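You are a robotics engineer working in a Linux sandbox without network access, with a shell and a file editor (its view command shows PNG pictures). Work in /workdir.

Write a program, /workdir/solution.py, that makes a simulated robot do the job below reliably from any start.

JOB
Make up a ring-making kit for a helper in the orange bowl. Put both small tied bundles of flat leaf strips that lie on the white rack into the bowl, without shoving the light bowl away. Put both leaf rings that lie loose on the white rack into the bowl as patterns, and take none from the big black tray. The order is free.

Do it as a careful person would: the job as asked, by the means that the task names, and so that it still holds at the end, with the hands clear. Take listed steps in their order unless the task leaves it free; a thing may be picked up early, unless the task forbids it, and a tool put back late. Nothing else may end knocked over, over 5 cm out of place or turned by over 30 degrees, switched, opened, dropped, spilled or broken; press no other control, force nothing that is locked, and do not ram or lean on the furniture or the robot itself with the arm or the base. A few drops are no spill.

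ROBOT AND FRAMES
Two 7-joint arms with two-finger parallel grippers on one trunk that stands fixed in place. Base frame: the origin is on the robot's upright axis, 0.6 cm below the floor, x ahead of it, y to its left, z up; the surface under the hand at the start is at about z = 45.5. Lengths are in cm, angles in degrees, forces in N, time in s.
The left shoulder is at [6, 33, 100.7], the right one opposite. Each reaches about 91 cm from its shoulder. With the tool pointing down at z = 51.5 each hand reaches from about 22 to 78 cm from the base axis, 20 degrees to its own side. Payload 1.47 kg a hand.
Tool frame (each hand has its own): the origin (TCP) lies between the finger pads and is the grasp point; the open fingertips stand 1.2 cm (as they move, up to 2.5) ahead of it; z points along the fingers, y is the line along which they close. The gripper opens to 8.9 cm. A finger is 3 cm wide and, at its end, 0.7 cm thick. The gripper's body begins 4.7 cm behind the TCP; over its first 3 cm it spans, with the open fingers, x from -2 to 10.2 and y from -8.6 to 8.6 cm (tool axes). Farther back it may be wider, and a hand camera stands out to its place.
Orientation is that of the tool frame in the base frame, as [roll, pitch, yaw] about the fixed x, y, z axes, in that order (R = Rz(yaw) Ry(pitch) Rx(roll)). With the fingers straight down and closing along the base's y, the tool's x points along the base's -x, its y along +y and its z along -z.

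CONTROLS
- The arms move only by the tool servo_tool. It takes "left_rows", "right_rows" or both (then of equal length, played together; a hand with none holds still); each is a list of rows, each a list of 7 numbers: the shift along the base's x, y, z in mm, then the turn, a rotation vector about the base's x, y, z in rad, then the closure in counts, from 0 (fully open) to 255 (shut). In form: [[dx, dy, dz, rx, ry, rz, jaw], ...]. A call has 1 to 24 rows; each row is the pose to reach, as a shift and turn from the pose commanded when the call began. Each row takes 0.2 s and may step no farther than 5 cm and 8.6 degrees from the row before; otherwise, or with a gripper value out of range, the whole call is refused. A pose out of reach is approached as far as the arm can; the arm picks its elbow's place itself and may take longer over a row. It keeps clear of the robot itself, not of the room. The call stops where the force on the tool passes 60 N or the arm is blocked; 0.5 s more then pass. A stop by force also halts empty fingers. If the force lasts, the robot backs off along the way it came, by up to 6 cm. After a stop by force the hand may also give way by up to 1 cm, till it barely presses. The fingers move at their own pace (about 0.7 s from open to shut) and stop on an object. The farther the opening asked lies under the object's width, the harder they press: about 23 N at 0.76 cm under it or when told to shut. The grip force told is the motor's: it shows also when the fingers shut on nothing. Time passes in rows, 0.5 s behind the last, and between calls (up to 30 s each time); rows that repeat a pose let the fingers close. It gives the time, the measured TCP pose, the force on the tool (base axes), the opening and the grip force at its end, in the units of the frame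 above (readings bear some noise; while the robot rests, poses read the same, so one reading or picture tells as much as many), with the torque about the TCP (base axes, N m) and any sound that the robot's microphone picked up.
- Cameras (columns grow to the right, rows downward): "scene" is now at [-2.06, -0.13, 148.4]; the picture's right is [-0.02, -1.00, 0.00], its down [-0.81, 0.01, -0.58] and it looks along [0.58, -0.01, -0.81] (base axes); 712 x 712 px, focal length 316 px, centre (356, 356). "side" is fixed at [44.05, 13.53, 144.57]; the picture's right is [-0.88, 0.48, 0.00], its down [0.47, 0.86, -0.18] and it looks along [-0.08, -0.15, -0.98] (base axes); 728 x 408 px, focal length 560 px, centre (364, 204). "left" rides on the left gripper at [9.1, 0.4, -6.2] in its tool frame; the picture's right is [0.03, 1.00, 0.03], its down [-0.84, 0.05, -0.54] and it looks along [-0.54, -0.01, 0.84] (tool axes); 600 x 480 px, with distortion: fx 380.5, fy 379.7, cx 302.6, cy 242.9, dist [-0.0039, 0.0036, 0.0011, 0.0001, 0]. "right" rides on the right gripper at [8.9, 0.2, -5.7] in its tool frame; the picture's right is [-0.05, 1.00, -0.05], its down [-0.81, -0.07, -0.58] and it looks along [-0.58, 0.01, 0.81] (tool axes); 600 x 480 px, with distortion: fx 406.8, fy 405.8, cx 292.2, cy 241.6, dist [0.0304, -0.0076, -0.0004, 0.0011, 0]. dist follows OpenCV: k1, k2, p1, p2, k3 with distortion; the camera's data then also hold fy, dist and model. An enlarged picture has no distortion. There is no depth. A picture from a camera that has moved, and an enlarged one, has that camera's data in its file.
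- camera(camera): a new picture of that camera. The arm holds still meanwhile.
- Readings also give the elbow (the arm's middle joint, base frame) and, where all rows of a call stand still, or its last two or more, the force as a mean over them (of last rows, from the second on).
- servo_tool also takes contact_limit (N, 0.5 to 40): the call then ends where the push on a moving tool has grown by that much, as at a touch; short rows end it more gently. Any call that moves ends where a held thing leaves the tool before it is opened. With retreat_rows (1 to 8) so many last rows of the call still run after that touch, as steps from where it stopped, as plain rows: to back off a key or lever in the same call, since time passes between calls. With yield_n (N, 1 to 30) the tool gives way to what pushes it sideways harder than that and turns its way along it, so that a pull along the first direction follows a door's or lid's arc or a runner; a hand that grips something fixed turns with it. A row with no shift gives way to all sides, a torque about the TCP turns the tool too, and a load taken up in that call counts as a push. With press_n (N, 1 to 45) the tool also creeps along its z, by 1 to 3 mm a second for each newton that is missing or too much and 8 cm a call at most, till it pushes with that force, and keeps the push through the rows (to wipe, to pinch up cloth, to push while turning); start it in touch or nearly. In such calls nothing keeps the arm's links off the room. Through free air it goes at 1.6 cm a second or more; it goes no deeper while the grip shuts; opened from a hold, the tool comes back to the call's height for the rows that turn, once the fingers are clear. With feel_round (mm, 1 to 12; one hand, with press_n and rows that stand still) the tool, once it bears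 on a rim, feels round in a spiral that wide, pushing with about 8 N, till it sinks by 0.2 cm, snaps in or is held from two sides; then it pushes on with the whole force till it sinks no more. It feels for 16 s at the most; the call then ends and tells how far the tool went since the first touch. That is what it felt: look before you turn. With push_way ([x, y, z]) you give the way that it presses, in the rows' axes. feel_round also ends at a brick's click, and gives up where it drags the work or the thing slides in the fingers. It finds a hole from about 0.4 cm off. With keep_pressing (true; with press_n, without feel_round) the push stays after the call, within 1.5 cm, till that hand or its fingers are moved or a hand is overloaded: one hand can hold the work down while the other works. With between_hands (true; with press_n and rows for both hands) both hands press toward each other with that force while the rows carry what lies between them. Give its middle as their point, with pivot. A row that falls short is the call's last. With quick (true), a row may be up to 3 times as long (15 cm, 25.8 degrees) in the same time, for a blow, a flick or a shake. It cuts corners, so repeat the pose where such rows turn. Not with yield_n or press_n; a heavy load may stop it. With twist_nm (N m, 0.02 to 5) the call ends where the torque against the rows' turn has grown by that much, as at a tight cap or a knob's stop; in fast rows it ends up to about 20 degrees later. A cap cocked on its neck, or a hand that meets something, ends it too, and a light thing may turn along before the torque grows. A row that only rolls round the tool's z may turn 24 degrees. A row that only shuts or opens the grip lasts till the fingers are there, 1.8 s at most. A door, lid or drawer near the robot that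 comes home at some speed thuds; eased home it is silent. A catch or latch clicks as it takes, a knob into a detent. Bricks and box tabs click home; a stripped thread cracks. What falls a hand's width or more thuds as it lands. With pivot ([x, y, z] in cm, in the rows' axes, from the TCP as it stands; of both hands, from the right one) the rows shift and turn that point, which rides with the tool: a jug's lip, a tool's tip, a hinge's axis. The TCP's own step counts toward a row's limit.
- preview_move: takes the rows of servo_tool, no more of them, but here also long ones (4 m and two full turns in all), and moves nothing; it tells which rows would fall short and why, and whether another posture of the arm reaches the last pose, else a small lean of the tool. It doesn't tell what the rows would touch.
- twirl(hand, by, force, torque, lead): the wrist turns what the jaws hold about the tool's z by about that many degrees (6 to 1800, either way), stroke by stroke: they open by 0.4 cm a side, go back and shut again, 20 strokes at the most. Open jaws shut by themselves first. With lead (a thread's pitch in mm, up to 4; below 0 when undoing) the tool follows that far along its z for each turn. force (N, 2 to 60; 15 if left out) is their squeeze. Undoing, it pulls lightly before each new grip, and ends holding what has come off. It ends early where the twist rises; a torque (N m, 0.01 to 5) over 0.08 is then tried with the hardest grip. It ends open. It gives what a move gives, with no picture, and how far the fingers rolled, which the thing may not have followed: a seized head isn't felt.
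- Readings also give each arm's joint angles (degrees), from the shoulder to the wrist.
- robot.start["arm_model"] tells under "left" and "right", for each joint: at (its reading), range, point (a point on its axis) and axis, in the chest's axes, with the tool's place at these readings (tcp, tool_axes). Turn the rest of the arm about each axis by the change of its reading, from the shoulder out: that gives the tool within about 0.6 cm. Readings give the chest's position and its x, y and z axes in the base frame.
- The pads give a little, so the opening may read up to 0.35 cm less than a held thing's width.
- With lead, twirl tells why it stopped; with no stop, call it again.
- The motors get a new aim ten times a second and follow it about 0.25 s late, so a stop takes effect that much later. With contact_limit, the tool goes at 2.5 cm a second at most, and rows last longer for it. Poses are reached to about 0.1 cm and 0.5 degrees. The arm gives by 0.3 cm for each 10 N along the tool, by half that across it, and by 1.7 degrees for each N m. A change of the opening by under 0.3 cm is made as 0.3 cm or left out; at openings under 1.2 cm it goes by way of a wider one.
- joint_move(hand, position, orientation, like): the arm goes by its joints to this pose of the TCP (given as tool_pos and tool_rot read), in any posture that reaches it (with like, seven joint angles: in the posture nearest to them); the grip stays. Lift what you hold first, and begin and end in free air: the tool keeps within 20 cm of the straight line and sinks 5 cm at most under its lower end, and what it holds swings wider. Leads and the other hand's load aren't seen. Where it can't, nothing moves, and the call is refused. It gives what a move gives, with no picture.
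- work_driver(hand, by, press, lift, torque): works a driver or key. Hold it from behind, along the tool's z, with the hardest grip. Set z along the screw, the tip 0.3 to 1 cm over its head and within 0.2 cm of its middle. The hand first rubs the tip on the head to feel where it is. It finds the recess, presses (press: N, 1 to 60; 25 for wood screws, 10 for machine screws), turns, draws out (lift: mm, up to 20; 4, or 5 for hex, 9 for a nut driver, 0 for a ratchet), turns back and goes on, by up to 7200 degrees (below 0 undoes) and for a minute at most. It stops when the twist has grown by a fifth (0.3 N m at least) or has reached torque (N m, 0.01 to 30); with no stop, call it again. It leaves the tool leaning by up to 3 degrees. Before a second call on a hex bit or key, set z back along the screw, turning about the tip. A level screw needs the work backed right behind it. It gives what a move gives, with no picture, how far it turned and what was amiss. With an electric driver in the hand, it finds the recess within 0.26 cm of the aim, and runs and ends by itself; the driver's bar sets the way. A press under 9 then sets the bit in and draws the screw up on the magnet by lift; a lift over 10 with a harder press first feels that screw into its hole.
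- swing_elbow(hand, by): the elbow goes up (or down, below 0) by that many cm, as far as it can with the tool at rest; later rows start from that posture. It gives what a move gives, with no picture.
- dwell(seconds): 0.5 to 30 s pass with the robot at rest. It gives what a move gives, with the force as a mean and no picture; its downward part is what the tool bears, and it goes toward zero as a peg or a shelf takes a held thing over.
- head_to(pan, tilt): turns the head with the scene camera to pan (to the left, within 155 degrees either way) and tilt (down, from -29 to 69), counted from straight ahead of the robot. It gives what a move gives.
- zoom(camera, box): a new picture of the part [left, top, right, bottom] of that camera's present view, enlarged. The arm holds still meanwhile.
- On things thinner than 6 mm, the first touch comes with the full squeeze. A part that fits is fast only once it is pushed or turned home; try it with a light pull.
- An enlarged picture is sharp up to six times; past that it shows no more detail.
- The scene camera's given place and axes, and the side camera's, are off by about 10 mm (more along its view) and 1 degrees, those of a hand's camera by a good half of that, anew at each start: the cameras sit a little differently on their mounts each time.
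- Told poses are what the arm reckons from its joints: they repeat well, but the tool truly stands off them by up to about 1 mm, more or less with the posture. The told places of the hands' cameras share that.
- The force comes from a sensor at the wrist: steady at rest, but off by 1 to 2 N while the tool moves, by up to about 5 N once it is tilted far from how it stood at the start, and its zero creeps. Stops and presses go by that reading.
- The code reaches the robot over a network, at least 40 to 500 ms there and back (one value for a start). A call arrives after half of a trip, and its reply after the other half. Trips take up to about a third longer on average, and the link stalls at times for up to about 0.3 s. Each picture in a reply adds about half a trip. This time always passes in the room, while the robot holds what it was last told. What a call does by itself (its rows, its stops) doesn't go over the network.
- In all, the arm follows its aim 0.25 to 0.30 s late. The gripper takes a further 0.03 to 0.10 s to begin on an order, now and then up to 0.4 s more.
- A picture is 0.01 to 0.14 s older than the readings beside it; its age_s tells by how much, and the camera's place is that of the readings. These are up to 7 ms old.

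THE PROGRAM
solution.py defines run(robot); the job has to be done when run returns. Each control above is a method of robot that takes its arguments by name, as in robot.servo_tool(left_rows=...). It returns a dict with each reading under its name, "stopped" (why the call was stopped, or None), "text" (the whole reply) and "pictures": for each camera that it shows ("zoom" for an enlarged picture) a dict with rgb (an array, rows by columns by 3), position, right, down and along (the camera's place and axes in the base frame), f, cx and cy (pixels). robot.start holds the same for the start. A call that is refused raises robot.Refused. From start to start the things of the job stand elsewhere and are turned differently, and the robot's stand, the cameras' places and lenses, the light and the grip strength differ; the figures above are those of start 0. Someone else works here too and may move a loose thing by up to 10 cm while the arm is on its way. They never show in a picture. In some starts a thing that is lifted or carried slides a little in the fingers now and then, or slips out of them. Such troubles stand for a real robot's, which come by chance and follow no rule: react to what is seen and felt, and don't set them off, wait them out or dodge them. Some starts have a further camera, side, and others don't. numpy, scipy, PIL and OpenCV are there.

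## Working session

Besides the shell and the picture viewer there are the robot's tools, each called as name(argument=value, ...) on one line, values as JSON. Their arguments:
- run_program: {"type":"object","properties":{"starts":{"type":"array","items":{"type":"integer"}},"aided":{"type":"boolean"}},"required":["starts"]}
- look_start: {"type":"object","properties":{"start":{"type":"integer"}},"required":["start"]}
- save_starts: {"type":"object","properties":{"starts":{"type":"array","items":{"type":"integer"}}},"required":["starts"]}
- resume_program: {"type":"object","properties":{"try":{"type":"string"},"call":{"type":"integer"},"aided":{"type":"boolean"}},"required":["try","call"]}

Start 0 reads:
clock: 0.0
left_tool_pos: [56.05, 26.44, 83.24]
left_tool_rot: [-180.0, -0.1, 180.0]
left_wrist_force: [0.0, 0.0, 0.0]
left_moment: [0.0, 0.0, 0.0]
left_opening: 8.87
left_grip_force: 0.0
left_joint angles: [-45.3, 29.5, 57.0, 117.4, -32.4, 50.4, -150.0]
left_elbow: [20.99, 41.91, 124.8]
right_tool_pos: [57.43, -19.14, 81.54]
right_tool_rot: [180.0, 0.0, 180.0]
right_wrist_force: [0.0, 0.0, 0.0]
right_moment: [0.0, 0.0, 0.0]
right_opening: 8.87
right_grip_force: 0.0
right_joint angles: [-24.8, 31.0, 43.7, 111.8, -28.4, 48.4, -145.7]
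right_elbow: [24.19, -37.4, 123.9]
chest position: [-0.0, -0.01, 100.71]
chest axes: [[1.0, 0.0003, 0.0], [-0.0003, 1.0, 0.0], [0.0, 0.0, 1.0]]
head pan, tilt: [-0.9, 54.5]
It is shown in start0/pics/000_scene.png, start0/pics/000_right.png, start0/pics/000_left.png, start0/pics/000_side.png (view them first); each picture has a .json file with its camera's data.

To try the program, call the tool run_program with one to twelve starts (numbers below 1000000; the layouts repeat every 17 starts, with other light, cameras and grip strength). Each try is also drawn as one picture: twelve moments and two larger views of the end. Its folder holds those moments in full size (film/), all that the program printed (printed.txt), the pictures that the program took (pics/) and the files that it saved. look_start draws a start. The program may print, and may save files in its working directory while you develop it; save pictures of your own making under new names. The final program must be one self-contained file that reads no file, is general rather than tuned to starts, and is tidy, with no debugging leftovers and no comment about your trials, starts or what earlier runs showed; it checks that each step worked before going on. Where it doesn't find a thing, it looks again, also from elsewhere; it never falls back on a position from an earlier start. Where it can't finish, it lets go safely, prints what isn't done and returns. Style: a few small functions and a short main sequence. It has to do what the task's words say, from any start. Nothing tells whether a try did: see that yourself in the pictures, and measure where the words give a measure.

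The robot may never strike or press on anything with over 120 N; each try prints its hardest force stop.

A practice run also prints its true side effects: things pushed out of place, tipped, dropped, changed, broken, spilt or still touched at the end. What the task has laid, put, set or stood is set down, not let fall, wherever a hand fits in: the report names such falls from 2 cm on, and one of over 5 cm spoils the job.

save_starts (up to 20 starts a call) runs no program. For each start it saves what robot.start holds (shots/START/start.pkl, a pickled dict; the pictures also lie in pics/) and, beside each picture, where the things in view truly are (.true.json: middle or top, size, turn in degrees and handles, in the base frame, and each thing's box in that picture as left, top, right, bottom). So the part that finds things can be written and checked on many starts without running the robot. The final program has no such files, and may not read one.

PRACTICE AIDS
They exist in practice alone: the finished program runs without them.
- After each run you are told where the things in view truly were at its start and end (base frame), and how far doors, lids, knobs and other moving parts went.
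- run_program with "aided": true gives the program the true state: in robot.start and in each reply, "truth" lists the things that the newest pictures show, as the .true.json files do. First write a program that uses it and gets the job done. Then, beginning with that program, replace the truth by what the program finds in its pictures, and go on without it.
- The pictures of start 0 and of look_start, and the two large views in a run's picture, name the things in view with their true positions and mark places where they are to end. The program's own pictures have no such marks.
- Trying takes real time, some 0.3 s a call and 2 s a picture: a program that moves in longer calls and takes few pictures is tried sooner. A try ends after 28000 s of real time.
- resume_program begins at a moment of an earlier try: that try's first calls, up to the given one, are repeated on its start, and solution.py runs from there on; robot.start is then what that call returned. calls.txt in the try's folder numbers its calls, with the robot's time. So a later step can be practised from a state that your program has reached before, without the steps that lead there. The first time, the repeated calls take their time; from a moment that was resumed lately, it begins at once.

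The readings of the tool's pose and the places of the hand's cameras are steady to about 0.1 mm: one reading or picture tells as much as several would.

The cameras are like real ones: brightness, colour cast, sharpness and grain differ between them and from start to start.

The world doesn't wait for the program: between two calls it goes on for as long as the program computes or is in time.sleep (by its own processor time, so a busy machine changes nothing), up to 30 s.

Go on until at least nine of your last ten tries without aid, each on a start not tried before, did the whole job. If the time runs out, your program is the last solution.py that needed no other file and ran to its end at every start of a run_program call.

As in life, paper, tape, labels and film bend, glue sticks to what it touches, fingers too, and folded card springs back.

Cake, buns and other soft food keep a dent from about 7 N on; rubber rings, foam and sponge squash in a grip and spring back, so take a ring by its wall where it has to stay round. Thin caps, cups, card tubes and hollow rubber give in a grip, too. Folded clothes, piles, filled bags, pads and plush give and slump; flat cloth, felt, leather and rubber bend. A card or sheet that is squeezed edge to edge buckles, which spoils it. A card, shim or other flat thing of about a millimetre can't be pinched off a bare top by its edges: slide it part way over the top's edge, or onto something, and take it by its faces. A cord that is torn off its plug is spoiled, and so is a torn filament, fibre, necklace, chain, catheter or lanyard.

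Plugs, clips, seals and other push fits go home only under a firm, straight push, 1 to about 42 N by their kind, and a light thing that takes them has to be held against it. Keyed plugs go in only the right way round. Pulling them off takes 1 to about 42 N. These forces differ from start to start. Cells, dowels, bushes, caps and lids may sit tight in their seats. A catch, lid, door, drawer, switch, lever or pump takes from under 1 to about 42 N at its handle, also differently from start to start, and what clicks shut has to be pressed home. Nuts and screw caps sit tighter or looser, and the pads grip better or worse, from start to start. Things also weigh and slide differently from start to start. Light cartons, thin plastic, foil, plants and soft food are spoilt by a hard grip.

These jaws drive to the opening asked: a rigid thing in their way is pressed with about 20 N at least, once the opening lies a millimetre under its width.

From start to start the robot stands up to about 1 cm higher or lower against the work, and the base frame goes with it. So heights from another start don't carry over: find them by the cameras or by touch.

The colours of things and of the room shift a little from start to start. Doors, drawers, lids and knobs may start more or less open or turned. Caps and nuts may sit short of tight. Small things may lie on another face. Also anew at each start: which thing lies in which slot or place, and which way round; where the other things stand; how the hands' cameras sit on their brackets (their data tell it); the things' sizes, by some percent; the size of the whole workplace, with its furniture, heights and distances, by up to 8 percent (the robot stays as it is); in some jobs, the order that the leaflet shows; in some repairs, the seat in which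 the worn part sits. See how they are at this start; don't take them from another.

```bash
cd /workdir; ls -laR . | head -50; cat start0/pics/*.json
```

```text
.:
total 16
drwxr-xr-x  4 agent agent 4096 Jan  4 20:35 .
drwxr-xr-x 22 root  root  4096 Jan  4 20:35 ..
drwxr-xr-x  2 agent agent 4096 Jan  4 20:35 pics
drwxr-xr-x  3 agent agent 4096 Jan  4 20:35 start0

./pics:
total 8
drwxr-xr-x 2 agent agent 4096 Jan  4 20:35 .
drwxr-xr-x 4 agent agent 4096 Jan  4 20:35 ..

./start0:
total 12
drwxr-xr-x 3 agent agent 4096 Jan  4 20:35 .
drwxr-xr-x 4 agent agent 4096 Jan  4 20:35 ..
drwxr-xr-x 2 agent agent 4096 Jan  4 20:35 pics

./start0/pics:
total 2180
drwxr-xr-x 2 agent agent   4096 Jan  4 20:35 .
drwxr-xr-x 3 agent agent   4096 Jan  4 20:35 ..
-rw-r--r-- 1 agent agent    274 Jan  1  1970 000_left.json
-rw-r--r-- 1 agent agent 472248 Jan  1  1970 000_left.png
-rw-r--r-- 1 agent agent    274 Jan  1  1970 000_right.json
-rw-r--r-- 1 agent agent 479084 Jan  1  1970 000_right.png
-rw-r--r-- 1 agent agent    195 Jan  1  1970 000_scene.json
-rw-r--r-- 1 agent agent 762342 Jan  1  1970 000_scene.png
-rw-r--r-- 1 agent agent    195 Jan  1  1970 000_side.json
-rw-r--r-- 1 agent agent 486842 Jan  1  1970 000_side.png
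{"position": [46.9, 26.84, 89.28], "right": [-0.0336, 0.9989, -0.0337], "down": [0.8422, 0.0464, 0.5372], "along": [0.5382, -0.0103, -0.8428], "f": 380.5, "cx": 302.6, "cy": 242.9, "fy": 379.7, "dist": [-0.0039, 0.0036, 0.0011, 0.0001, 0], "model": "radial", "age_s": 0.029}{"position": [48.51, -18.8, 87.14], "right": [0.0479, 0.9976, 0.0494], "down": [0.8132, -0.0676, 0.5782], "along": [0.5802, 0.0126, -0.8144], "f": 406.8, "cx": 292.2, "cy": 241.6, "fy": 405.8, "dist": [0.0304, -0.0076, -0.0004, 0.0011, 0], "model": "radial", "age_s": 0.028}{"position": [-2.06, -0.13, 148.4], "right": [-0.0156, -0.9999, 0.0], "down": [-0.8138, 0.0127, -0.581], "along": [0.5809, -0.0091, -0.8139], "f": 315.9, "cx": 356.0, "cy": 356.0, "age_s": 0.024}{"position": [44.05, 13.53, 144.57], "right": [-0.8776, 0.4793, 0.0], "down": [0.4719, 0.864, -0.1757], "along": [-0.0842, -0.1542, -0.9844], "f": 560.5, "cx": 364.0, "cy": 204.0, "age_s": 0.088}
```

View /workdir/start0/pics/000_scene.png

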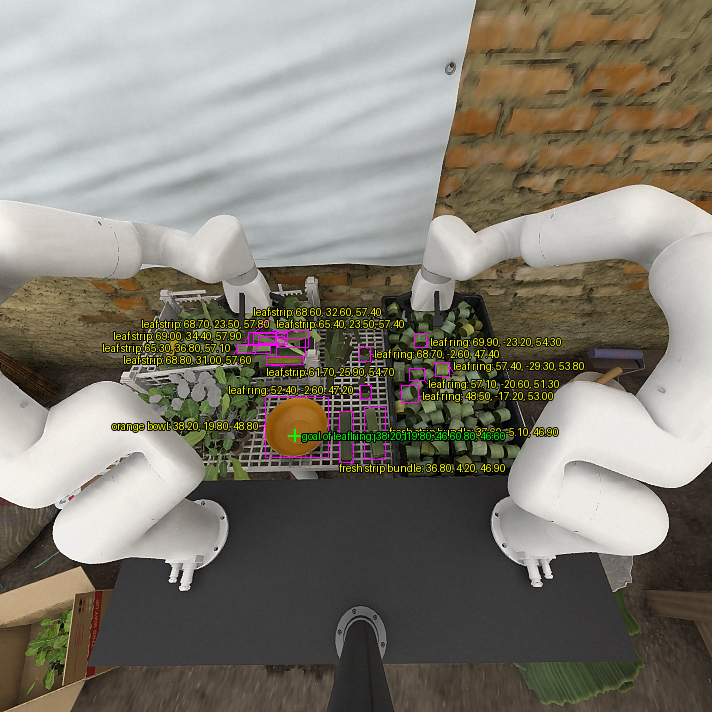

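View /workdir/start0/pics/000_right.png

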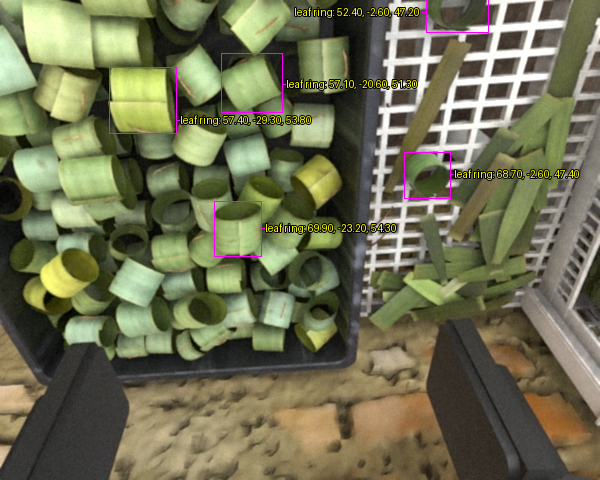

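View /workdir/start0/pics/000_left.png

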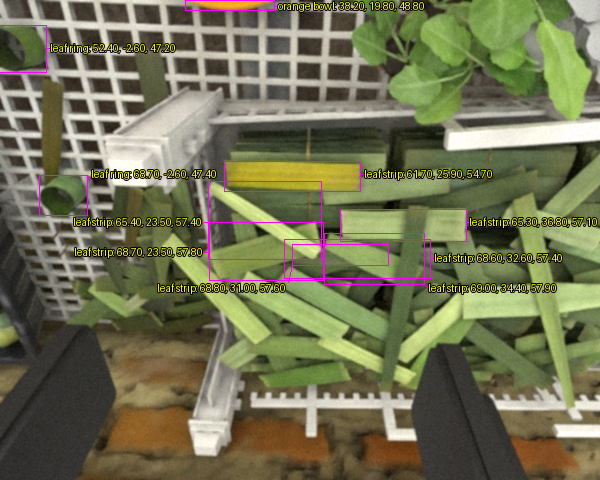

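View /workdir/start0/pics/000_side.png

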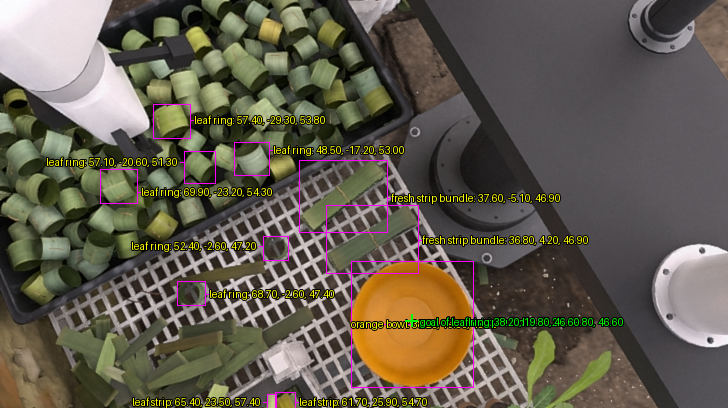

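save_starts(starts=[0,1,2,3,4,5,6,7,8,9,10,11,12,13,14,15,16,17,18,19])

```text
shots/0: start.pkl, pics/000_scene.true.json, pics/000_right.true.json, pics/000_left.true.json, pics/000_side.true.json
shots/1: start.pkl, pics/000_scene.true.json, pics/000_right.true.json, pics/000_left.true.json, pics/000_side.true.json
shots/2: start.pkl, pics/000_scene.true.json, pics/000_right.true.json, pics/000_left.true.json, pics/000_side.true.json
shots/3: start.pkl, pics/000_scene.true.json, pics/000_right.true.json, pics/000_left.true.json, pics/000_side.true.json
shots/4: start.pkl, pics/000_scene.true.json, pics/000_right.true.json, pics/000_left.true.json, pics/000_side.true.json
shots/5: start.pkl, pics/000_scene.true.json, pics/000_right.true.json, pics/000_left.true.json, pics/000_side.true.json
start 6: the simulator could not run this start; take another
shots/7: start.pkl, pics/000_scene.true.json, pics/000_right.true.json, pics/000_left.true.json, pics/000_side.true.json
shots/8: start.pkl, pics/000_scene.true.json, pics/000_right.true.json, pics/000_left.true.json, pics/000_side.true.json
shots/9: start.pkl, pics/000_scene.true.json, pics/000_right.true.json, pics/000_left.true.json, pics/000_side.true.json
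shots/10: start.pkl, pics/000_scene.true.json, pics/000_right.true.json, pics/000_left.true.json, pics/000_side.true.json
shots/11: start.pkl, pics/000_scene.true.json, pics/000_right.true.json, pics/000_left.true.json, pics/000_side.true.json
shots/12: start.pkl, pics/000_scene.true.json, pics/000_right.true.json, pics/000_left.true.json, pics/000_side.true.json
shots/13: start.pkl, pics/000_scene.true.json, pics/000_right.true.json, pics/000_left.true.json, pics/000_side.true.json
shots/14: start.pkl, pics/000_scene.true.json, pics/000_right.true.json, pics/000_left.true.json, pics/000_side.true.json
shots/15: start.pkl, pics/000_scene.true.json, pics/000_right.true.json, pics/000_left.true.json, pics/000_side.true.json
shots/16: start.pkl, pics/000_scene.true.json, pics/000_right.true.json, pics/000_left.true.json, pics/000_side.true.json
shots/17: start.pkl, pics/000_scene.true.json, pics/000_right.true.json, pics/000_left.true.json, pics/000_side.true.json
shots/18: start.pkl, pics/000_scene.true.json, pics/000_right.true.json, pics/000_left.true.json, pics/000_side.true.json
shots/19: start.pkl, pics/000_scene.true.json, pics/000_right.true.json, pics/000_left.true.json, pics/000_side.true.json
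```

```bash
cd /workdir; ls -R shots/0 shots/1; cat shots/0/pics/000_scene.true.json; python3 -c "
import pickle
d=pickle.load(open('shots/0/start.pkl','rb'))
for k,v in d.items():
    if k!='pictures': print(k,v)
for k,v in d['pictures'].items(): print(k,{a:(b if a!='rgb' else b.shape) for a,b in v.items()})
"; nproc; free -g; python3 -c "import cv2,scipy,numpy;print(cv2.__version__,scipy.__version__,numpy.__version__)"; pip list 2>/dev/null
```

```text
shots/0:
pics
start.pkl

shots/0/pics:
000_left.json
000_left.png
000_left.true.json
000_right.json
000_right.png
000_right.true.json
000_scene.json
000_scene.png
000_scene.true.json
000_side.json
000_side.png
000_side.true.json

shots/1:
pics
start.pkl

shots/1/pics:
000_left.json
000_left.png
000_left.true.json
000_right.json
000_right.png
000_right.true.json
000_scene.json
000_scene.png
000_scene.true.json
000_side.json
000_side.png
000_side.true.json
{"time_s": 0.0, "things": [{"name": "fresh strip bundle", "centre": [37.6, -5.1, 46.9], "size": [16.9, 3.8, 2.7], "yaw": 9.0, "tilt": 0, "foot_top_z": [45.5, 48.3], "box": [364, 407, 385, 459]}, {"name": "orange bowl", "centre": [38.2, 19.8, 48.8], "size": [20.0, 19.5, 6.5], "yaw": -86.0, "tilt": 0, "foot_top_z": [45.5, 52.0], "box": [265, 397, 328, 457]}, {"name": "fresh strip bundle", "centre": [36.8, 4.2, 46.9], "size": [16.9, 3.8, 2.7], "yaw": -178.0, "tilt": 0, "foot_top_z": [45.5, 48.3], "box": [339, 411, 353, 462]}, {"name": "leaf ring", "centre": [52.4, -2.6, 47.2], "size": [4.2, 4.0, 3.4], "yaw": -81.0, "tilt": 0, "foot_top_z": [45.5, 49.0], "box": [360, 385, 371, 399]}, {"name": "leaf ring", "centre": [68.7, -2.6, 47.4], "size": [4.2, 4.0, 3.4], "yaw": -89.0, "tilt": 4, "foot_top_z": [45.5, 49.2], "box": [359, 347, 370, 361]}, {"name": "leaf strip", "centre":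 [65.4, 23.5, 57.4], "size": [12.1, 1.3, 0.2], "yaw": -120.0, "tilt": 11, "foot_top_z": [56.5, 58.4], "box": [276, 338, 305, 356]}, {"name": "leaf strip", "centre": [68.7, 23.5, 57.8], "size": [11.3, 3.2, 0.2], "yaw": -69.0, "tilt": 10, "foot_top_z": [57.3, 58.2], "box": [276, 330, 308, 347]}, {"name": "leaf strip", "centre": [68.8, 31.0, 57.6], "size": [9.7, 1.6, 0.2], "yaw": -84.0, "tilt": 9, "foot_top_z": [57.4, 57.9], "box": [258, 336, 284, 343]}, {"name": "leaf strip", "centre": [61.7, 25.9, 54.7], "size": [13.0, 2.7, 0.2], "yaw": -88.0, "tilt": 3, "foot_top_z": [54.4, 54.9], "box": [266, 356, 303, 364]}, {"name": "leaf strip", "centre": [68.6, 32.6, 57.4], "size": [14.8, 2.5, 0.2], "yaw": -67.0, "tilt": 9, "foot_top_z": [56.7, 58.1], "box": [253, 333, 287, 344]}, {"name": "leaf ring", "centre": [57.4, -29.3, 53.8], "size": [5.3, 4.0, 4.2], "yaw": -6.0, "tilt": 85, "foot_top_z": [51.3, 56.4], "box": [435, 362, 449, 376]}, {"name": "leaf strip", "centre": [69.0, 34.4, 57.9], "size": [10.2, 2.3, 0.2], "yaw": -111.0, "tilt": 9, "foot_top_z": [57.3, 58.5], "box": [248, 332, 275, 345]}, {"name": "leaf strip", "centre": [65.3, 36.8, 57.1], "size": [11.7, 3.1, 0.2], "yaw": -86.0, "tilt": 13, "foot_top_z": [56.5, 57.7], "box": [237, 344, 270, 353]}, {"name": "leaf ring", "centre": [48.5, -17.2, 53.0], "size": [4.9, 4.1, 3.9], "yaw": 173.0, "tilt": 43, "foot_top_z": [50.0, 55.9], "box": [401, 385, 418, 402]}, {"name": "leaf ring", "centre": [57.1, -20.6, 51.3], "size": [4.3, 3.4, 3.9], "yaw": -156.0, "tilt": 93, "foot_top_z": [48.5, 54.1], "box": [409, 368, 424, 380]}, {"name": "leaf ring", "centre": [69.9, -23.2, 54.3], "size": [4.9, 3.6, 4.0], "yaw": 84.0, "tilt": 89, "foot_top_z": [51.4, 57.1], "box": [414, 333, 426, 347]}]}stopped None
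text clock: 0.0
left_tool_pos: [56.05, 26.44, 83.24]
left_tool_rot: [-180.0, -0.1, 180.0]
left_wrist_force: [0.0, 0.0, 0.0]
left_moment: [0.0, 0.0, 0.0]
left_opening: 8.87
left_grip_force: 0.0
left_joint angles: [-45.3, 29.5, 57.0, 117.4, -32.4, 50.4, -150.0]
left_elbow: [20.99, 41.91, 124.8]
right_tool_pos: [57.43, -19.14, 81.54]
right_tool_rot: [180.0, 0.0, 180.0]
right_wrist_force: [0.0, 0.0, 0.0]
right_moment: [0.0, 0.0, 0.0]
right_opening: 8.87
right_grip_force: 0.0
right_joint angles: [-24.8, 31.0, 43.7, 111.8, -28.4, 48.4, -145.7]
right_elbow: [24.19, -37.4, 123.9]
chest position: [-0.0, -0.01, 100.71]
chest axes: [[1.0, 0.0003, 0.0], [-0.0003, 1.0, 0.0], [0.0, 0.0, 1.0]]
head pan, tilt: [-0.9, 54.5]
clock 0.0
left_tool_pos [56.05, 26.44, 83.24]
left_tool_rot [-180.0, -0.1, 180.0]
left_wrist_force [0.0, 0.0, 0.0]
left_moment [0.0, 0.0, 0.0]
left_opening 8.87
left_grip_force 0.0
left_joint angles [-45.3, 29.5, 57.0, 117.4, -32.4, 50.4, -150.0]
left_elbow [20.99, 41.91, 124.8]
right_tool_pos [57.43, -19.14, 81.54]
right_tool_rot [180.0, 0.0, 180.0]
right_wrist_force [0.0, 0.0, 0.0]
right_moment [0.0, 0.0, 0.0]
right_opening 8.87
right_grip_force 0.0
right_joint angles [-24.8, 31.0, 43.7, 111.8, -28.4, 48.4, -145.7]
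right_elbow [24.19, -37.4, 123.9]
chest position [-0.0, -0.01, 100.71]
chest axes [[1.0, 0.0003, 0.0], [-0.0003, 1.0, 0.0], [0.0, 0.0, 1.0]]
head pan, tilt [-0.9, 54.5]
arm_model {'left': {'at': [-45.32, 29.53, 57.01, 117.42, -32.39, 50.36, -149.99], 'range': [[-175.0, 175.0], [-116.0, 118.0], [-175.0, 175.0], [-3.0, 181.0], [-175.0, 175.0], [-95.0, 178.0], [-175.0, 175.0]], 'point': [[6.0, 33.0, 0.0], [6.0, 33.0, 0.0], [16.15, 43.27, 25.49], [21.03, 41.94, 24.08], [49.53, 30.24, 7.23], [49.53, 30.24, 7.23], [56.09, 26.43, -2.48]], 'axis': [[0.0, 0.0, -1.0], [-0.7111, 0.7031, 0.0], [-0.3465, -0.3505, -0.8701], [0.1259, 0.9018, -0.4134], [-0.6655, 0.3858, 0.639], [0.5005, 0.8658, -0.0015], [0.0018, 0.0007, 1.0]], 'slides': [False, False, False, False, False, False, False], 'tcp': [56.06, 26.42, -17.46], 'tool_axes': [[-1.0, 0.0004, 0.0018], [0.0004, 1.0, -0.0007], [-0.0018, -0.0007, -1.0]]}, 'right': {'at': [-24.82, 31.03, 43.73, 111.8, -28.44, 48.37, -145.71], 'range': [[-175.0, 175.0], [-116.0, 118.0], [-175.0, 175.0], [-3.0, 181.0], [-175.0, 175.0], [-95.0, 178.0], [-175.0, 175.0]], 'point': [[6.0, -33.0, 0.0], [6.0, -33.0, 0.0], [19.71, -39.34, 25.11], [24.18, -37.41, 23.15], [51.15, -23.47, 5.5], [51.15, -23.47, 5.5], [57.43, -19.18, -4.19]], 'axis': [[0.0, 0.0, 1.0], [0.4198, 0.9076, 0.0], [0.4678, -0.2164, 0.8569], [-0.2343, 0.9045, 0.3563], [0.6176, 0.4216, -0.664], [-0.5637, 0.826, 0.0002], [0.0002, 0.0004, -1.0]], 'slides': [False, False, False, False, False, False, False], 'tcp': [57.43, -19.18, -19.17], 'tool_axes': [[-1.0, -0.0003, -0.0002], [-0.0003, 1.0, 0.0004], [0.0002, 0.0004, -1.0]]}}
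scene {'position': array([-2.060e+00, -1.300e-01,  1.484e+02]), 'right': array([-0.0156, -0.9999,  0.    ]), 'down': array([-0.8138,  0.0127, -0.581 ]), 'along': array([ 0.5809, -0.0091, -0.8139]), 'f': 315.9, 'cx': 356.0, 'cy': 356.0, 'age_s': 0.024, 'rgb': (712, 712, 3)}
right {'position': array([ 48.51, -18.8 ,  87.14]), 'right': array([0.0479, 0.9976, 0.0494]), 'down': array([ 0.8132, -0.0676,  0.5782]), 'along': array([ 0.5802,  0.0126, -0.8144]), 'f': 406.8, 'cx': 292.2, 'cy': 241.6, 'fy': 405.8, 'dist': array([ 0.0304, -0.0076, -0.0004,  0.0011,  0.    ]), 'model': 'radial', 'age_s': 0.028, 'rgb': (480, 600, 3)}
left {'position': array([46.9 , 26.84, 89.28]), 'right': array([-0.0336,  0.9989, -0.0337]), 'down': array([0.8422, 0.0464, 0.5372]), 'along': array([ 0.5382, -0.0103, -0.8428]), 'f': 380.5, 'cx': 302.6, 'cy': 242.9, 'fy': 379.7, 'dist': array([-0.0039,  0.0036,  0.0011,  0.0001,  0.    ]), 'model': 'radial', 'age_s': 0.029, 'rgb': (480, 600, 3)}
side {'position': array([ 44.05,  13.53, 144.57]), 'right': array([-0.8776,  0.4793,  0.    ]), 'down': array([ 0.4719,  0.864 , -0.1757]), 'along': array([-0.0842, -0.1542, -0.9844]), 'f': 560.5, 'cx': 364.0, 'cy': 204.0, 'age_s': 0.088, 'rgb': (408, 728, 3)}
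2
               total        used        free      shared  buff/cache   available
Mem:               3           0           3           0           0           3
Swap:              0           0           0
4.12.0 1.16.1 2.3.5
```

```bash
cd /workdir; cat > tools_show.py <<'E'
import pickle,json,glob,os,numpy as np,cv2
ims=[]
for s in sorted(map(int,os.listdir('shots'))):
    if not os.path.exists(f'shots/{s}/start.pkl'): continue
    d=pickle.load(open(f'shots/{s}/start.pkl','rb'))
    th={}
    for f in glob.glob(f'shots/{s}/pics/*.true.json'):
        for t in json.load(open(f))['things']: th[(t['name'],tuple(t['centre']))]=t
    print('==',s,d['left_tool_pos'],d['right_tool_pos'],d['head pan, tilt'],d['pictures']['scene']['position'],d['pictures']['scene']['f'],list(d['pictures']), d['chest position'])
    for k in sorted(th):
        t=th[k]
        if t['name']=='leaf strip' and t['centre'][2]>51: continue
        if t['name']=='leaf ring' and t['foot_top_z'][0]>49.5: continue
        print('  ',t['name'],t['centre'],t['size'],t['yaw'],t['tilt'],t['foot_top_z'])
    im=d['pictures']['scene']['rgb'][260:500,190:470]
    im=cv2.resize(im,None,fx=2,fy=2,interpolation=cv2.INTER_CUBIC)
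    cv2.putText(im,str(s),(5,25),0,1,(255,0,0),2)
    ims.append(im)
while len(ims)%9: ims.append(ims[0]*0)
for i in range(0,len(ims),9):
    cv2.imwrite(f'pics/ov{i//9}.png',np.vstack([np.hstack(ims[i+j:i+j+3]) for j in (0,3,6)])[...,::-1])
E
python3 tools_show.py
```

```text
== 0 [56.05, 26.44, 83.24] [57.43, -19.14, 81.54] [-0.9, 54.5] [-2.060e+00 -1.300e-01  1.484e+02] 315.9 ['scene', 'right', 'left', 'side'] [-0.0, -0.01, 100.71]
   fresh strip bundle [36.8, 4.2, 46.9] [16.9, 3.8, 2.7] -178.0 0 [45.5, 48.3]
   fresh strip bundle [37.6, -5.1, 46.9] [16.9, 3.8, 2.7] 9.0 0 [45.5, 48.3]
   leaf ring [52.4, -2.6, 47.2] [4.2, 4.0, 3.4] -81.0 0 [45.5, 49.0]
   leaf ring [57.1, -20.6, 51.3] [4.3, 3.4, 3.9] -156.0 93 [48.5, 54.1]
   leaf ring [68.7, -2.6, 47.4] [4.2, 4.0, 3.4] -89.0 4 [45.5, 49.2]
   orange bowl [38.2, 19.8, 48.8] [20.0, 19.5, 6.5] -86.0 0 [45.5, 52.0]
== 1 [55.34, 26.3, 73.73] [61.83, -23.7, 80.14] [17.1, 68.8] [ -4.33   1.8  146.61] 343.8 ['scene', 'right', 'left', 'side'] [-0.03, -0.0, 100.71]
   fresh strip bundle [34.7, -7.4, 45.5] [16.1, 3.6, 2.6] -10.0 0 [44.2, 46.8]
   fresh strip bundle [40.8, 0.2, 45.5] [16.1, 3.6, 2.6] 7.0 0 [44.2, 46.8]
   leaf ring [50.5, -7.3, 46.1] [4.2, 4.0, 3.4] -87.0 3 [44.2, 48.0]
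   leaf ring [64.6, -7.3, 46.1] [4.2, 4.0, 3.4] -89.0 4 [44.2, 48.0]
   orange bowl [34.5, 14.7, 47.3] [19.1, 18.6, 6.2] -70.0 0 [44.2, 50.4]
== 2 [61.13, 13.45, 78.89] [51.17, -21.85, 73.88] [8.1, 60.8] [ -2.96   1.04 147.54] 350.7 ['scene', 'right', 'left', 'side'] [0.0, -0.01, 100.71]
   fresh strip bundle [37.8, -11.3, 44.9] [16.6, 3.7, 2.7] 6.0 0 [43.5, 46.2]
   fresh strip bundle [50.6, -2.5, 44.9] [16.6, 3.7, 2.7] 1.0 0 [43.5, 46.2]
   leaf ring [43.8, -28.7, 52.2] [4.8, 4.0, 3.8] 6.0 74 [48.9, 55.4]
   leaf ring [43.8, -23.9, 49.8] [4.2, 3.7, 4.3] 67.0 114 [46.6, 53.1]
   leaf ring [46.9, -26.1, 48.7] [4.3, 3.5, 4.0] 23.0 53 [45.8, 51.7]
   leaf ring [48.8, -23.3, 50.8] [4.8, 3.9, 3.8] 174.0 43 [47.9, 53.7]
   leaf ring [52.5, -25.9, 49.1] [3.8, 3.6, 4.1] 43.0 75 [46.6, 51.6]
   leaf ring [54.0, -10.8, 45.2] [4.1, 3.9, 3.3] -73.0 0 [43.5, 46.9]
   leaf ring [57.3, -26.5, 49.1] [4.2, 3.3, 3.8] -155.0 93 [46.4, 51.9]
   leaf ring [68.3, -8.7, 45.3] [4.1, 3.9, 3.3] -89.0 3 [43.5, 47.1]
   orange bowl [38.8, 11.8, 46.7] [19.8, 19.3, 6.4] -100.0 0 [43.5, 49.9]
== 3 [41.33, 20.84, 72.67] [51.27, -18.25, 78.87] [8.1, 62.6] [ -3.22   1.   147.32] 369.1 ['scene', 'right', 'left', 'side'] [-0.0, -0.01, 100.7]
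   fresh strip bundle [35.1, 6.5, 44.7] [16.6, 3.7, 2.7] 3.0 0 [43.3, 46.0]
   fresh strip bundle [37.9, -1.5, 44.7] [16.6, 3.7, 2.7] 174.0 0 [43.3, 46.0]
   leaf ring [41.1, -19.5, 52.0] [4.8, 4.0, 3.8] 7.0 74 [48.7, 55.2]
   leaf ring [46.0, -14.0, 50.6] [4.8, 4.0, 3.8] 175.0 43 [47.7, 53.5]
   leaf ring [47.3, -25.8, 51.0] [5.1, 3.9, 4.3] 172.0 85 [47.6, 54.4]
   leaf ring [49.7, -16.5, 48.9] [3.8, 3.6, 4.1] 44.0 75 [46.4, 51.4]
   leaf ring [53.1, 2.7, 45.1] [4.1, 3.9, 3.3] -82.0 3 [43.3, 46.9]
   leaf ring [53.8, -21.6, 49.1] [4.4, 3.5, 3.4] 124.0 90 [46.4, 51.8]
   leaf ring [54.5, -17.0, 49.0] [4.2, 3.3, 3.8] -154.0 93 [46.2, 51.7]
   leaf ring [55.1, -25.5, 51.4] [5.2, 3.9, 4.1] -4.0 85 [48.9, 53.9]
   leaf ring [65.1, 1.0, 45.1] [4.1, 3.9, 3.3] -87.0 3 [43.3, 46.9]
   orange bowl [35.8, 21.9, 46.5] [19.7, 19.2, 6.4] -72.0 0 [43.3, 49.7]
== 4 [43.93, 14.7, 73.2] [39.03, -24.97, 72.52] [13.9, 66.6] [ -3.92   1.55 146.84] 369.0 ['scene', 'right', 'left', 'side'] [-0.02, -0.02, 100.71]
   fresh strip bundle [40.4, -2.3, 41.3] [15.5, 3.5, 2.5] -9.0 0 [40.0, 42.5]
   fresh strip bundle [41.5, -8.6, 41.3] [15.5, 3.5, 2.5] -4.0 0 [40.0, 42.5]
   leaf ring [32.2, -30.6, 45.3] [4.2, 3.4, 3.6] -169.0 80 [42.4, 48.3]
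   leaf ring [32.4, -26.5, 45.0] [3.9, 3.4, 3.5] -22.0 95 [42.4, 47.7]
   leaf ring [32.6, -28.8, 48.6] [4.2, 3.4, 3.4] -143.0 81 [46.2, 51.0]
   leaf ring [35.7, -31.2, 45.2] [4.3, 3.4, 3.5] -5.0 97 [42.3, 48.0]
   leaf ring [37.7, -25.7, 45.3] [4.1, 3.4, 3.7] -154.0 93 [42.8, 47.7]
   leaf ring [41.2, -31.0, 45.8] [4.3, 3.4, 3.5] -150.0 73 [42.7, 48.9]
   leaf ring [42.0, -35.2, 48.8] [4.6, 3.4, 3.8] -164.0 90 [46.5, 51.1]
   leaf ring [42.0, -27.5, 44.6] [4.0, 3.2, 3.2] 28.0 97 [42.3, 46.9]
   leaf ring [43.8, -28.7, 48.0] [4.4, 3.7, 3.5] 2.0 74 [45.0, 51.0]
   leaf ring [44.1, -24.2, 45.9] [3.9, 3.4, 3.9] 62.0 114 [42.8, 48.9]
   leaf ring [48.8, -24.0, 46.7] [4.4, 3.7, 3.5] 170.0 43 [44.0, 49.4]
   leaf ring [54.6, -9.1, 41.6] [3.8, 3.6, 3.1] -106.0 3 [40.0, 43.3]
   leaf ring [67.9, -11.8, 41.7] [3.8, 3.6, 3.1] -93.0 3 [40.0, 43.3]
   orange bowl [39.5, 11.3, 43.0] [18.4, 17.9, 5.9] -106.0 0 [40.0, 45.9]
== 5 [44.21, 13.81, 74.5] [49.52, -19.01, 67.17] [-0.8, 66.0] [-3.6400e+00 -9.0000e-02  1.4692e+02] 355.0 ['scene', 'right', 'left', 'side'] [-0.03, 0.0, 100.69]
   fresh strip bundle [35.9, -0.5, 39.2] [14.8, 3.3, 2.4] 176.0 0 [38.0, 40.4]
   fresh strip bundle [36.6, -8.7, 39.2] [14.8, 3.3, 2.4] -5.0 0 [38.0, 40.4]
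   leaf ring [39.2, -29.9, 46.5] [4.4, 3.2, 3.7] -161.0 90 [44.3, 48.7]
   leaf ring [40.6, -23.6, 45.7] [4.2, 3.6, 3.3] 5.0 74 [42.8, 48.6]
   leaf ring [40.7, -19.3, 43.6] [3.7, 3.3, 3.8] 66.0 114 [40.7, 46.6]
   leaf ring [43.4, -21.3, 42.7] [3.8, 3.1, 3.5] 22.0 53 [40.0, 45.3]
   leaf ring [45.1, -18.8, 44.5] [4.2, 3.5, 3.4] 173.0 43 [41.9, 47.0]
   leaf ring [45.9, -29.3, 44.8] [4.5, 3.5, 3.8] 169.0 85 [41.8, 47.8]
   leaf ring [48.3, -5.8, 39.5] [3.6, 3.5, 3.0] -81.0 0 [38.0, 41.0]
   leaf ring [48.4, -21.2, 43.0] [3.4, 3.2, 3.6] 42.0 75 [40.7, 45.2]
   leaf ring [51.7, -16.5, 42.5] [4.0, 3.1, 3.5] 90.0 80 [40.1, 44.8]
   leaf ring [51.8, -25.8, 43.2] [3.9, 3.1, 3.0] 121.0 90 [40.8, 45.5]
   leaf ring [52.6, -21.8, 43.0] [3.7, 2.9, 3.3] -156.0 93 [40.6, 45.5]
   leaf ring [52.8, -29.4, 45.2] [4.6, 3.4, 3.6] -6.0 85 [43.0, 47.5]
   leaf ring [62.9, -6.0, 39.6] [3.7, 3.5, 3.0] -92.0 3 [38.0, 41.2]
   orange bowl [36.2, 13.0, 40.9] [17.6, 17.2, 5.7] -80.0 0 [38.0, 43.7]
== 7 [51.22, 33.54, 74.1] [44.78, -11.67, 69.78] [28.2, 58.7] [ -3.5    3.59 147.82] 362.5 ['scene', 'right', 'left', 'side'] [-0.01, 0.02, 100.7]
   fresh strip bundle [35.2, 6.5, 43.9] [15.5, 3.5, 2.5] 17.0 0 [42.6, 45.1]
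   fresh strip bundle [37.1, -0.3, 43.9] [15.5, 3.5, 2.5] 21.0 0 [42.6, 45.1]
   leaf ring [40.2, -17.0, 47.5] [4.2, 3.4, 3.4] 35.0 97 [45.1, 50.0]
   leaf ring [41.2, -25.1, 52.0] [4.9, 3.6, 4.1] -157.0 90 [49.5, 54.4]
   leaf ring [42.1, -13.2, 48.8] [4.1, 3.6, 4.2] 69.0 114 [45.6, 52.1]
   leaf ring [42.3, -18.0, 51.1] [4.7, 3.9, 3.7] 9.0 74 [47.9, 54.3]
   leaf ring [43.3, -9.9, 46.8] [4.0, 3.9, 3.8] -114.0 79 [44.0, 49.7]
   leaf ring [45.2, -15.3, 47.8] [4.2, 3.4, 3.9] 26.0 53 [44.8, 50.7]
   leaf ring [47.0, -12.4, 49.7] [4.7, 3.9, 3.7] 177.0 43 [46.9, 52.6]
   leaf ring [47.9, -10.3, 46.6] [4.2, 3.4, 3.9] -132.0 57 [43.8, 49.4]
   leaf ring [50.7, -14.8, 48.1] [3.7, 3.5, 4.0] 46.0 75 [45.6, 50.5]
   leaf ring [53.3, 0.7, 44.3] [4.0, 3.9, 3.3] -85.0 0 [42.6, 45.9]
   leaf ring [65.4, 2.7, 44.4] [4.1, 3.8, 3.3] -86.0 3 [42.6, 46.2]
   orange bowl [34.7, 23.0, 45.6] [18.4, 18.0, 6.0] -91.0 0 [42.6, 48.6]
== 8 [43.45, 22.78, 69.84] [51.17, -14.02, 73.5] [1.8, 55.5] [ -2.19   0.25 148.26] 269.2 ['scene', 'right', 'left', 'side'] [-0.01, 0.01, 100.7]
   fresh strip bundle [39.3, 0.5, 41.7] [15.2, 3.4, 2.5] 180.0 0 [40.5, 43.0]
   fresh strip bundle [40.9, 8.0, 41.7] [15.2, 3.4, 2.5] 9.0 0 [40.5, 43.0]
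   leaf ring [46.0, -19.7, 46.2] [4.3, 3.3, 3.4] -140.0 73 [43.1, 49.2]
   leaf ring [47.5, -23.6, 49.1] [4.5, 3.3, 3.8] -155.0 90 [46.9, 51.4]
   leaf ring [47.8, -12.6, 46.2] [3.8, 3.4, 3.9] 72.0 114 [43.3, 49.2]
   leaf ring [48.2, -17.0, 48.4] [4.3, 3.6, 3.4] 11.0 74 [45.4, 51.3]
   leaf ring [50.7, -14.4, 45.2] [3.9, 3.2, 3.6] 28.0 53 [42.5, 48.0]
   leaf ring [52.3, -11.7, 47.1] [4.3, 3.6, 3.5] 179.0 43 [44.5, 49.7]
   leaf ring [54.3, -22.3, 47.5] [4.6, 3.5, 3.9] 175.0 85 [44.4, 50.5]
   leaf ring [55.0, 0.8, 42.0] [3.7, 3.6, 3.0] -97.0 0 [40.5, 43.5]
   leaf ring [55.8, -13.7, 45.5] [3.5, 3.2, 3.7] 48.0 75 [43.3, 47.8]
   leaf ring [61.3, -21.5, 47.9] [4.7, 3.5, 3.7] 0.0 85 [45.6, 50.1]
   leaf ring [68.9, 3.4, 42.0] [3.7, 3.5, 3.0] -86.0 0 [40.5, 43.5]
   leaf strip [59.8, 27.5, 48.7] [11.5, 2.4, 0.2] -82.0 2 [48.5, 49.0]
   orange bowl [37.9, 21.8, 43.4] [18.0, 17.6, 5.8] -75.0 0 [40.5, 46.3]
== 9 [60.81, 20.12, 78.92] [43.63, -15.27, 75.36] [25.6, 68.8] [ -4.66   2.65 146.61] 282.0 ['scene', 'right', 'left', 'side'] [-0.0, 0.0, 100.69]
   fresh strip bundle [36.4, 3.1, 45.0] [16.5, 3.7, 2.7] 175.0 0 [43.6, 46.3]
   fresh strip bundle [42.0, -6.5, 45.0] [16.5, 3.7, 2.7] 7.0 0 [43.6, 46.3]
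   leaf ring [43.3, -19.9, 49.9] [4.1, 3.7, 4.2] 67.0 114 [46.6, 53.1]
   leaf ring [43.4, -24.7, 52.2] [4.7, 4.0, 3.7] 6.0 74 [49.0, 55.4]
   leaf ring [48.3, -19.3, 50.8] [4.7, 3.9, 3.8] 174.0 43 [47.9, 53.7]
   leaf ring [55.7, -4.2, 45.4] [4.1, 3.9, 3.3] -81.0 3 [43.6, 47.2]
   leaf ring [67.7, -4.9, 45.4] [4.1, 3.9, 3.3] -89.0 3 [43.6, 47.2]
   orange bowl [38.0, 16.3, 46.8] [19.6, 19.1, 6.3] -77.0 0 [43.6, 50.0]
== 10 [33.58, 41.59, 76.09] [46.28, 0.51, 76.22] [42.4, 54.8] [ -4.22   5.46 148.35] 312.9 ['scene', 'right', 'left', 'side'] [0.04, -0.02, 100.68]
   cabbage seedling [23.6, 46.1, 53.1] [13.4, 7.9, 18.1] -2.0 0 [44.0, 62.1]
   cabbage seedling [25.9, 46.5, 50.7] [11.1, 8.5, 13.4] -2.0 0 [44.0, 57.4]
   fresh strip bundle [52.0, 35.4, 45.3] [15.8, 3.6, 2.6] 74.0 0 [44.0, 46.6]
   fresh strip bundle [60.8, 37.1, 45.3] [15.8, 3.6, 2.6] 67.0 0 [44.0, 46.6]
   leaf ring [61.2, 50.9, 45.8] [4.0, 3.9, 3.3] 2.0 4 [44.0, 47.6]
   leaf ring [63.1, 64.3, 45.8] [4.1, 3.8, 3.3] -2.0 4 [44.0, 47.6]
   long-leaved seedling [23.5, 41.0, 53.1] [7.5, 7.4, 18.1] -2.0 0 [44.0, 62.1]
   orange bowl [38.9, 35.6, 47.1] [18.8, 18.3, 6.1] -2.0 0 [44.0, 50.1]
== 11 [59.86, 22.83, 80.97] [51.11, -20.3, 72.86] [5.5, 58.4] [ -2.59   0.73 147.86] 338.6 ['scene', 'right', 'left', 'side'] [-0.0, 0.02, 100.69]
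   fresh strip bundle [35.5, -7.1, 44.2] [15.4, 3.5, 2.5] -6.0 0 [42.9, 45.4]
   fresh strip bundle [43.7, 1.4, 44.2] [15.4, 3.5, 2.5] -15.0 0 [42.9, 45.4]
   leaf ring [38.4, -24.8, 51.5] [4.8, 4.0, 3.7] 0.0 74 [48.3, 54.8]
   leaf ring [41.7, -22.6, 48.1] [4.3, 3.5, 3.9] 17.0 53 [45.2, 51.1]
   leaf ring [43.8, -31.8, 50.6] [5.0, 3.9, 4.2] 164.0 85 [47.2, 53.9]
   leaf ring [44.0, -20.0, 50.1] [4.7, 3.9, 3.8] 168.0 43 [47.3, 53.0]
   leaf ring [47.3, -23.0, 48.5] [3.8, 3.5, 4.0] 37.0 75 [46.0, 50.9]
   leaf ring [50.7, -28.4, 48.7] [4.3, 3.5, 3.3] 116.0 90 [46.0, 51.3]
   leaf ring [51.5, -32.5, 51.0] [5.1, 3.8, 4.0] -11.0 85 [48.5, 53.5]
   leaf ring [51.5, -18.1, 47.9] [4.5, 3.5, 4.0] 84.0 80 [45.3, 50.5]
   leaf ring [51.8, -8.1, 44.6] [4.1, 3.9, 3.3] -82.0 0 [42.9, 46.3]
   leaf ring [52.0, -24.1, 48.5] [4.2, 3.3, 3.7] -162.0 93 [45.8, 51.3]
   leaf ring [55.8, -29.5, 48.8] [4.3, 3.9, 3.3] -128.0 90 [46.1, 51.6]
   leaf ring [64.1, -27.7, 51.4] [4.7, 3.5, 3.9] 79.0 89 [48.6, 54.2]
   leaf ring [64.8, -7.7, 44.7] [4.1, 3.9, 3.3] -95.0 3 [42.9, 46.5]
   orange bowl [37.8, 17.6, 45.9] [18.2, 17.8, 5.9] -90.0 0 [42.9, 48.8]
== 12 [60.67, 20.62, 80.55] [43.75, -25.11, 79.57] [-5.6, 60.1] [ -2.83  -0.72 147.63] 319.4 ['scene', 'right', 'left', 'side'] [0.02, -0.02, 100.7]
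   fresh strip bundle [38.5, -10.1, 45.7] [15.9, 3.6, 2.6] 6.0 0 [44.4, 47.0]
   fresh strip bundle [38.7, -0.2, 45.7] [15.9, 3.6, 2.6] -12.0 0 [44.4, 47.0]
   leaf ring [52.6, -12.7, 46.1] [4.1, 4.0, 3.4] -100.0 0 [44.4, 47.8]
   leaf ring [67.8, -11.0, 46.2] [4.2, 3.9, 3.4] -91.0 3 [44.4, 48.1]
   orange bowl [37.9, 13.0, 47.5] [18.9, 18.4, 6.1] -91.0 0 [44.4, 50.5]
== 13 [62.56, 13.97, 80.31] [41.18, -32.97, 76.66] [2.9, 59.1] [ -2.66   0.38 147.77] 349.7 ['scene', 'right', 'left', 'side'] [-0.0, -0.01, 100.72]
   fresh strip bundle [30.6, -14.1, 46.0] [17.1, 3.9, 2.8] 8.0 0 [44.6, 47.3]
   fresh strip bundle [38.4, -5.0, 46.0] [17.1, 3.9, 2.8] -176.0 0 [44.6, 47.3]
   leaf ring [42.2, -29.0, 52.0] [4.9, 4.1, 3.9] 169.0 43 [49.0, 55.0]
   leaf ring [50.0, -14.1, 46.4] [4.2, 4.0, 3.4] -76.0 4 [44.5, 48.3]
   leaf ring [63.5, -16.0, 46.4] [4.2, 4.0, 3.4] -94.0 4 [44.5, 48.3]
   orange bowl [34.2, 8.8, 47.9] [20.4, 19.9, 6.6] -101.0 0 [44.6, 51.1]
== 14 [61.1, 19.37, 78.25] [44.98, -24.4, 74.16] [-10.7, 61.4] [ -3.1   -1.35 147.47] 309.1 ['scene', 'right', 'left', 'side'] [-0.01, -0.01, 100.71]
   fresh strip bundle [36.0, 0.0, 46.5] [16.1, 3.6, 2.6] 0.0 0 [45.2, 47.8]
   fresh strip bundle [36.3, -7.4, 46.5] [16.1, 3.6, 2.6] -11.0 0 [45.2, 47.8]
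   leaf ring [41.9, -21.9, 51.7] [4.3, 3.8, 4.4] 68.0 114 [48.4, 55.1]
   leaf ring [51.5, -5.4, 46.9] [4.2, 4.0, 3.4] -105.0 0 [45.2, 48.7]
   leaf ring [66.8, -5.8, 47.1] [4.3, 4.0, 3.4] -88.0 4 [45.2, 49.0]
   orange bowl [35.6, 14.5, 48.3] [19.1, 18.6, 6.2] -78.0 0 [45.2, 51.4]
== 15 [63.11, 6.23, 79.56] [34.3, -18.89, 80.41] [-3.4, 68.8] [ -4.07  -0.37 146.61] 365.6 ['scene', 'right', 'left', 'side'] [0.0, 0.01, 100.71]
   fresh strip bundle [36.7, -14.4, 46.1] [16.5, 3.7, 2.7] -16.0 0 [44.8, 47.5]
   fresh strip bundle [37.0, -6.4, 46.1] [16.5, 3.7, 2.7] 1.0 0 [44.8, 47.5]
   leaf ring [52.9, -15.5, 46.6] [4.2, 4.0, 3.4] -93.0 3 [44.8, 48.4]
   leaf ring [67.2, -18.4, 46.6] [4.2, 4.0, 3.4] -96.0 4 [44.7, 48.5]
   orange bowl [40.3, 7.0, 47.9] [19.6, 19.1, 6.4] -81.0 0 [44.8, 51.1]
== 16 [43.82, 14.9, 72.17] [46.24, -32.41, 73.99] [23.8, 68.8] [ -4.58   2.49 146.61] 280.3 ['scene', 'right', 'left', 'side'] [-0.02, -0.0, 100.69]
   fresh strip bundle [34.7, -10.9, 45.8] [15.8, 3.6, 2.6] -5.0 0 [44.5, 47.1]
   fresh strip bundle [47.3, -5.5, 45.8] [15.8, 3.6, 2.6] 4.0 0 [44.5, 47.1]
   leaf ring [44.8, -24.6, 51.9] [4.8, 4.0, 3.9] 172.0 43 [48.9, 54.8]
   leaf ring [45.5, -36.5, 52.3] [5.1, 3.9, 4.3] 168.0 85 [48.9, 55.7]
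   leaf ring [48.4, -27.3, 50.1] [3.9, 3.6, 4.1] 41.0 75 [47.6, 52.7]
   leaf ring [48.5, -41.6, 51.9] [4.7, 4.1, 4.3] 180.0 73 [48.3, 55.4]
   leaf ring [49.4, -38.0, 50.7] [4.6, 3.9, 3.9] 172.0 90 [47.8, 53.6]
   leaf ring [51.2, -13.5, 46.2] [4.1, 4.0, 3.4] -110.0 0 [44.5, 47.9]
   leaf ring [52.3, -32.6, 50.4] [4.4, 3.5, 3.4] 120.0 90 [47.7, 53.1]
   leaf ring [65.0, -10.5, 46.3] [4.2, 3.9, 3.4] -91.0 3 [44.5, 48.2]
   orange bowl [35.3, 12.7, 47.6] [18.8, 18.3, 6.1] -101.0 0 [44.5, 50.6]
== 17 [34.9, 17.78, 81.0] [45.27, -20.93, 74.2] [26.9, 60.5] [ -3.64   3.32 147.59] 358.5 ['scene', 'right', 'left', 'side'] [-0.01, -0.0, 100.7]
   fresh strip bundle [36.8, 4.2, 46.9] [16.9, 3.8, 2.7] -178.0 0 [45.5, 48.3]
   fresh strip bundle [37.6, -5.1, 46.9] [16.9, 3.8, 2.7] 9.0 0 [45.5, 48.3]
   leaf ring [40.5, -25.4, 51.9] [4.8, 3.8, 3.8] -146.0 73 [48.5, 55.4]
   leaf ring [41.1, -21.4, 50.7] [4.4, 3.5, 3.5] 31.0 97 [48.1, 53.2]
   leaf ring [43.3, -17.7, 52.0] [4.3, 3.8, 4.4] 66.0 114 [48.7, 55.4]
   leaf ring [45.4, -26.0, 51.0] [4.7, 4.0, 3.6] 9.0 88 [48.4, 53.5]
   leaf ring [46.5, -20.0, 50.9] [4.4, 3.6, 4.1] 22.0 53 [47.8, 53.9]
   leaf ring [52.2, -19.9, 51.2] [3.9, 3.7, 4.2] 42.0 75 [48.7, 53.8]
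   leaf ring [52.4, -2.6, 47.2] [4.2, 4.0, 3.4] -81.0 0 [45.5, 49.0]
   leaf ring [68.7, -2.6, 47.4] [4.2, 4.0, 3.4] -90.0 3 [45.5, 49.2]
   orange bowl [38.2, 19.8, 48.8] [20.0, 19.5, 6.5] -86.0 0 [45.5, 52.0]
== 18 [62.31, 20.75, 82.53] [47.76, -20.09, 76.77] [7.9, 65.1] [ -3.57   0.92 147.02] 316.8 ['scene', 'right', 'left', 'side'] [0.0, -0.02, 100.73]
   fresh strip bundle [34.7, -7.4, 45.5] [16.1, 3.6, 2.6] -10.0 0 [44.2, 46.8]
   fresh strip bundle [40.8, 0.2, 45.5] [16.1, 3.6, 2.6] 7.0 0 [44.2, 46.8]
   leaf ring [39.3, -22.8, 50.7] [4.3, 3.8, 4.4] 66.0 114 [47.4, 54.1]
   leaf ring [44.5, -22.3, 51.7] [4.9, 4.1, 3.9] 174.0 43 [48.7, 54.7]
   leaf ring [48.3, -25.0, 49.9] [3.9, 3.7, 4.2] 43.0 75 [47.4, 52.5]
   leaf ring [50.4, -7.3, 46.1] [4.2, 4.0, 3.4] -87.0 3 [44.2, 47.9]
   leaf ring [64.6, -7.3, 46.1] [4.2, 4.0, 3.4] -89.0 3 [44.2, 48.0]
   orange bowl [34.5, 14.7, 47.3] [19.1, 18.6, 6.2] -70.0 0 [44.2, 50.4]
== 19 [54.98, 20.65, 73.53] [59.12, -27.56, 77.29] [8.4, 62.3] [ -3.18   1.03 147.35] 329.3 ['scene', 'right', 'left', 'side'] [-0.02, -0.0, 100.71]
   fresh strip bundle [37.8, -11.3, 44.9] [16.6, 3.7, 2.7] 6.0 0 [43.5, 46.2]
   fresh strip bundle [50.6, -2.5, 44.9] [16.6, 3.7, 2.7] 1.0 0 [43.5, 46.2]
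   leaf ring [54.0, -10.8, 45.2] [4.1, 3.9, 3.3] -73.0 0 [43.5, 46.9]
   leaf ring [68.3, -8.7, 45.3] [4.1, 3.9, 3.3] -89.0 3 [43.5, 47.1]
   orange bowl [38.8, 11.8, 46.7] [19.8, 19.3, 6.4] -100.0 0 [43.5, 49.9]
```

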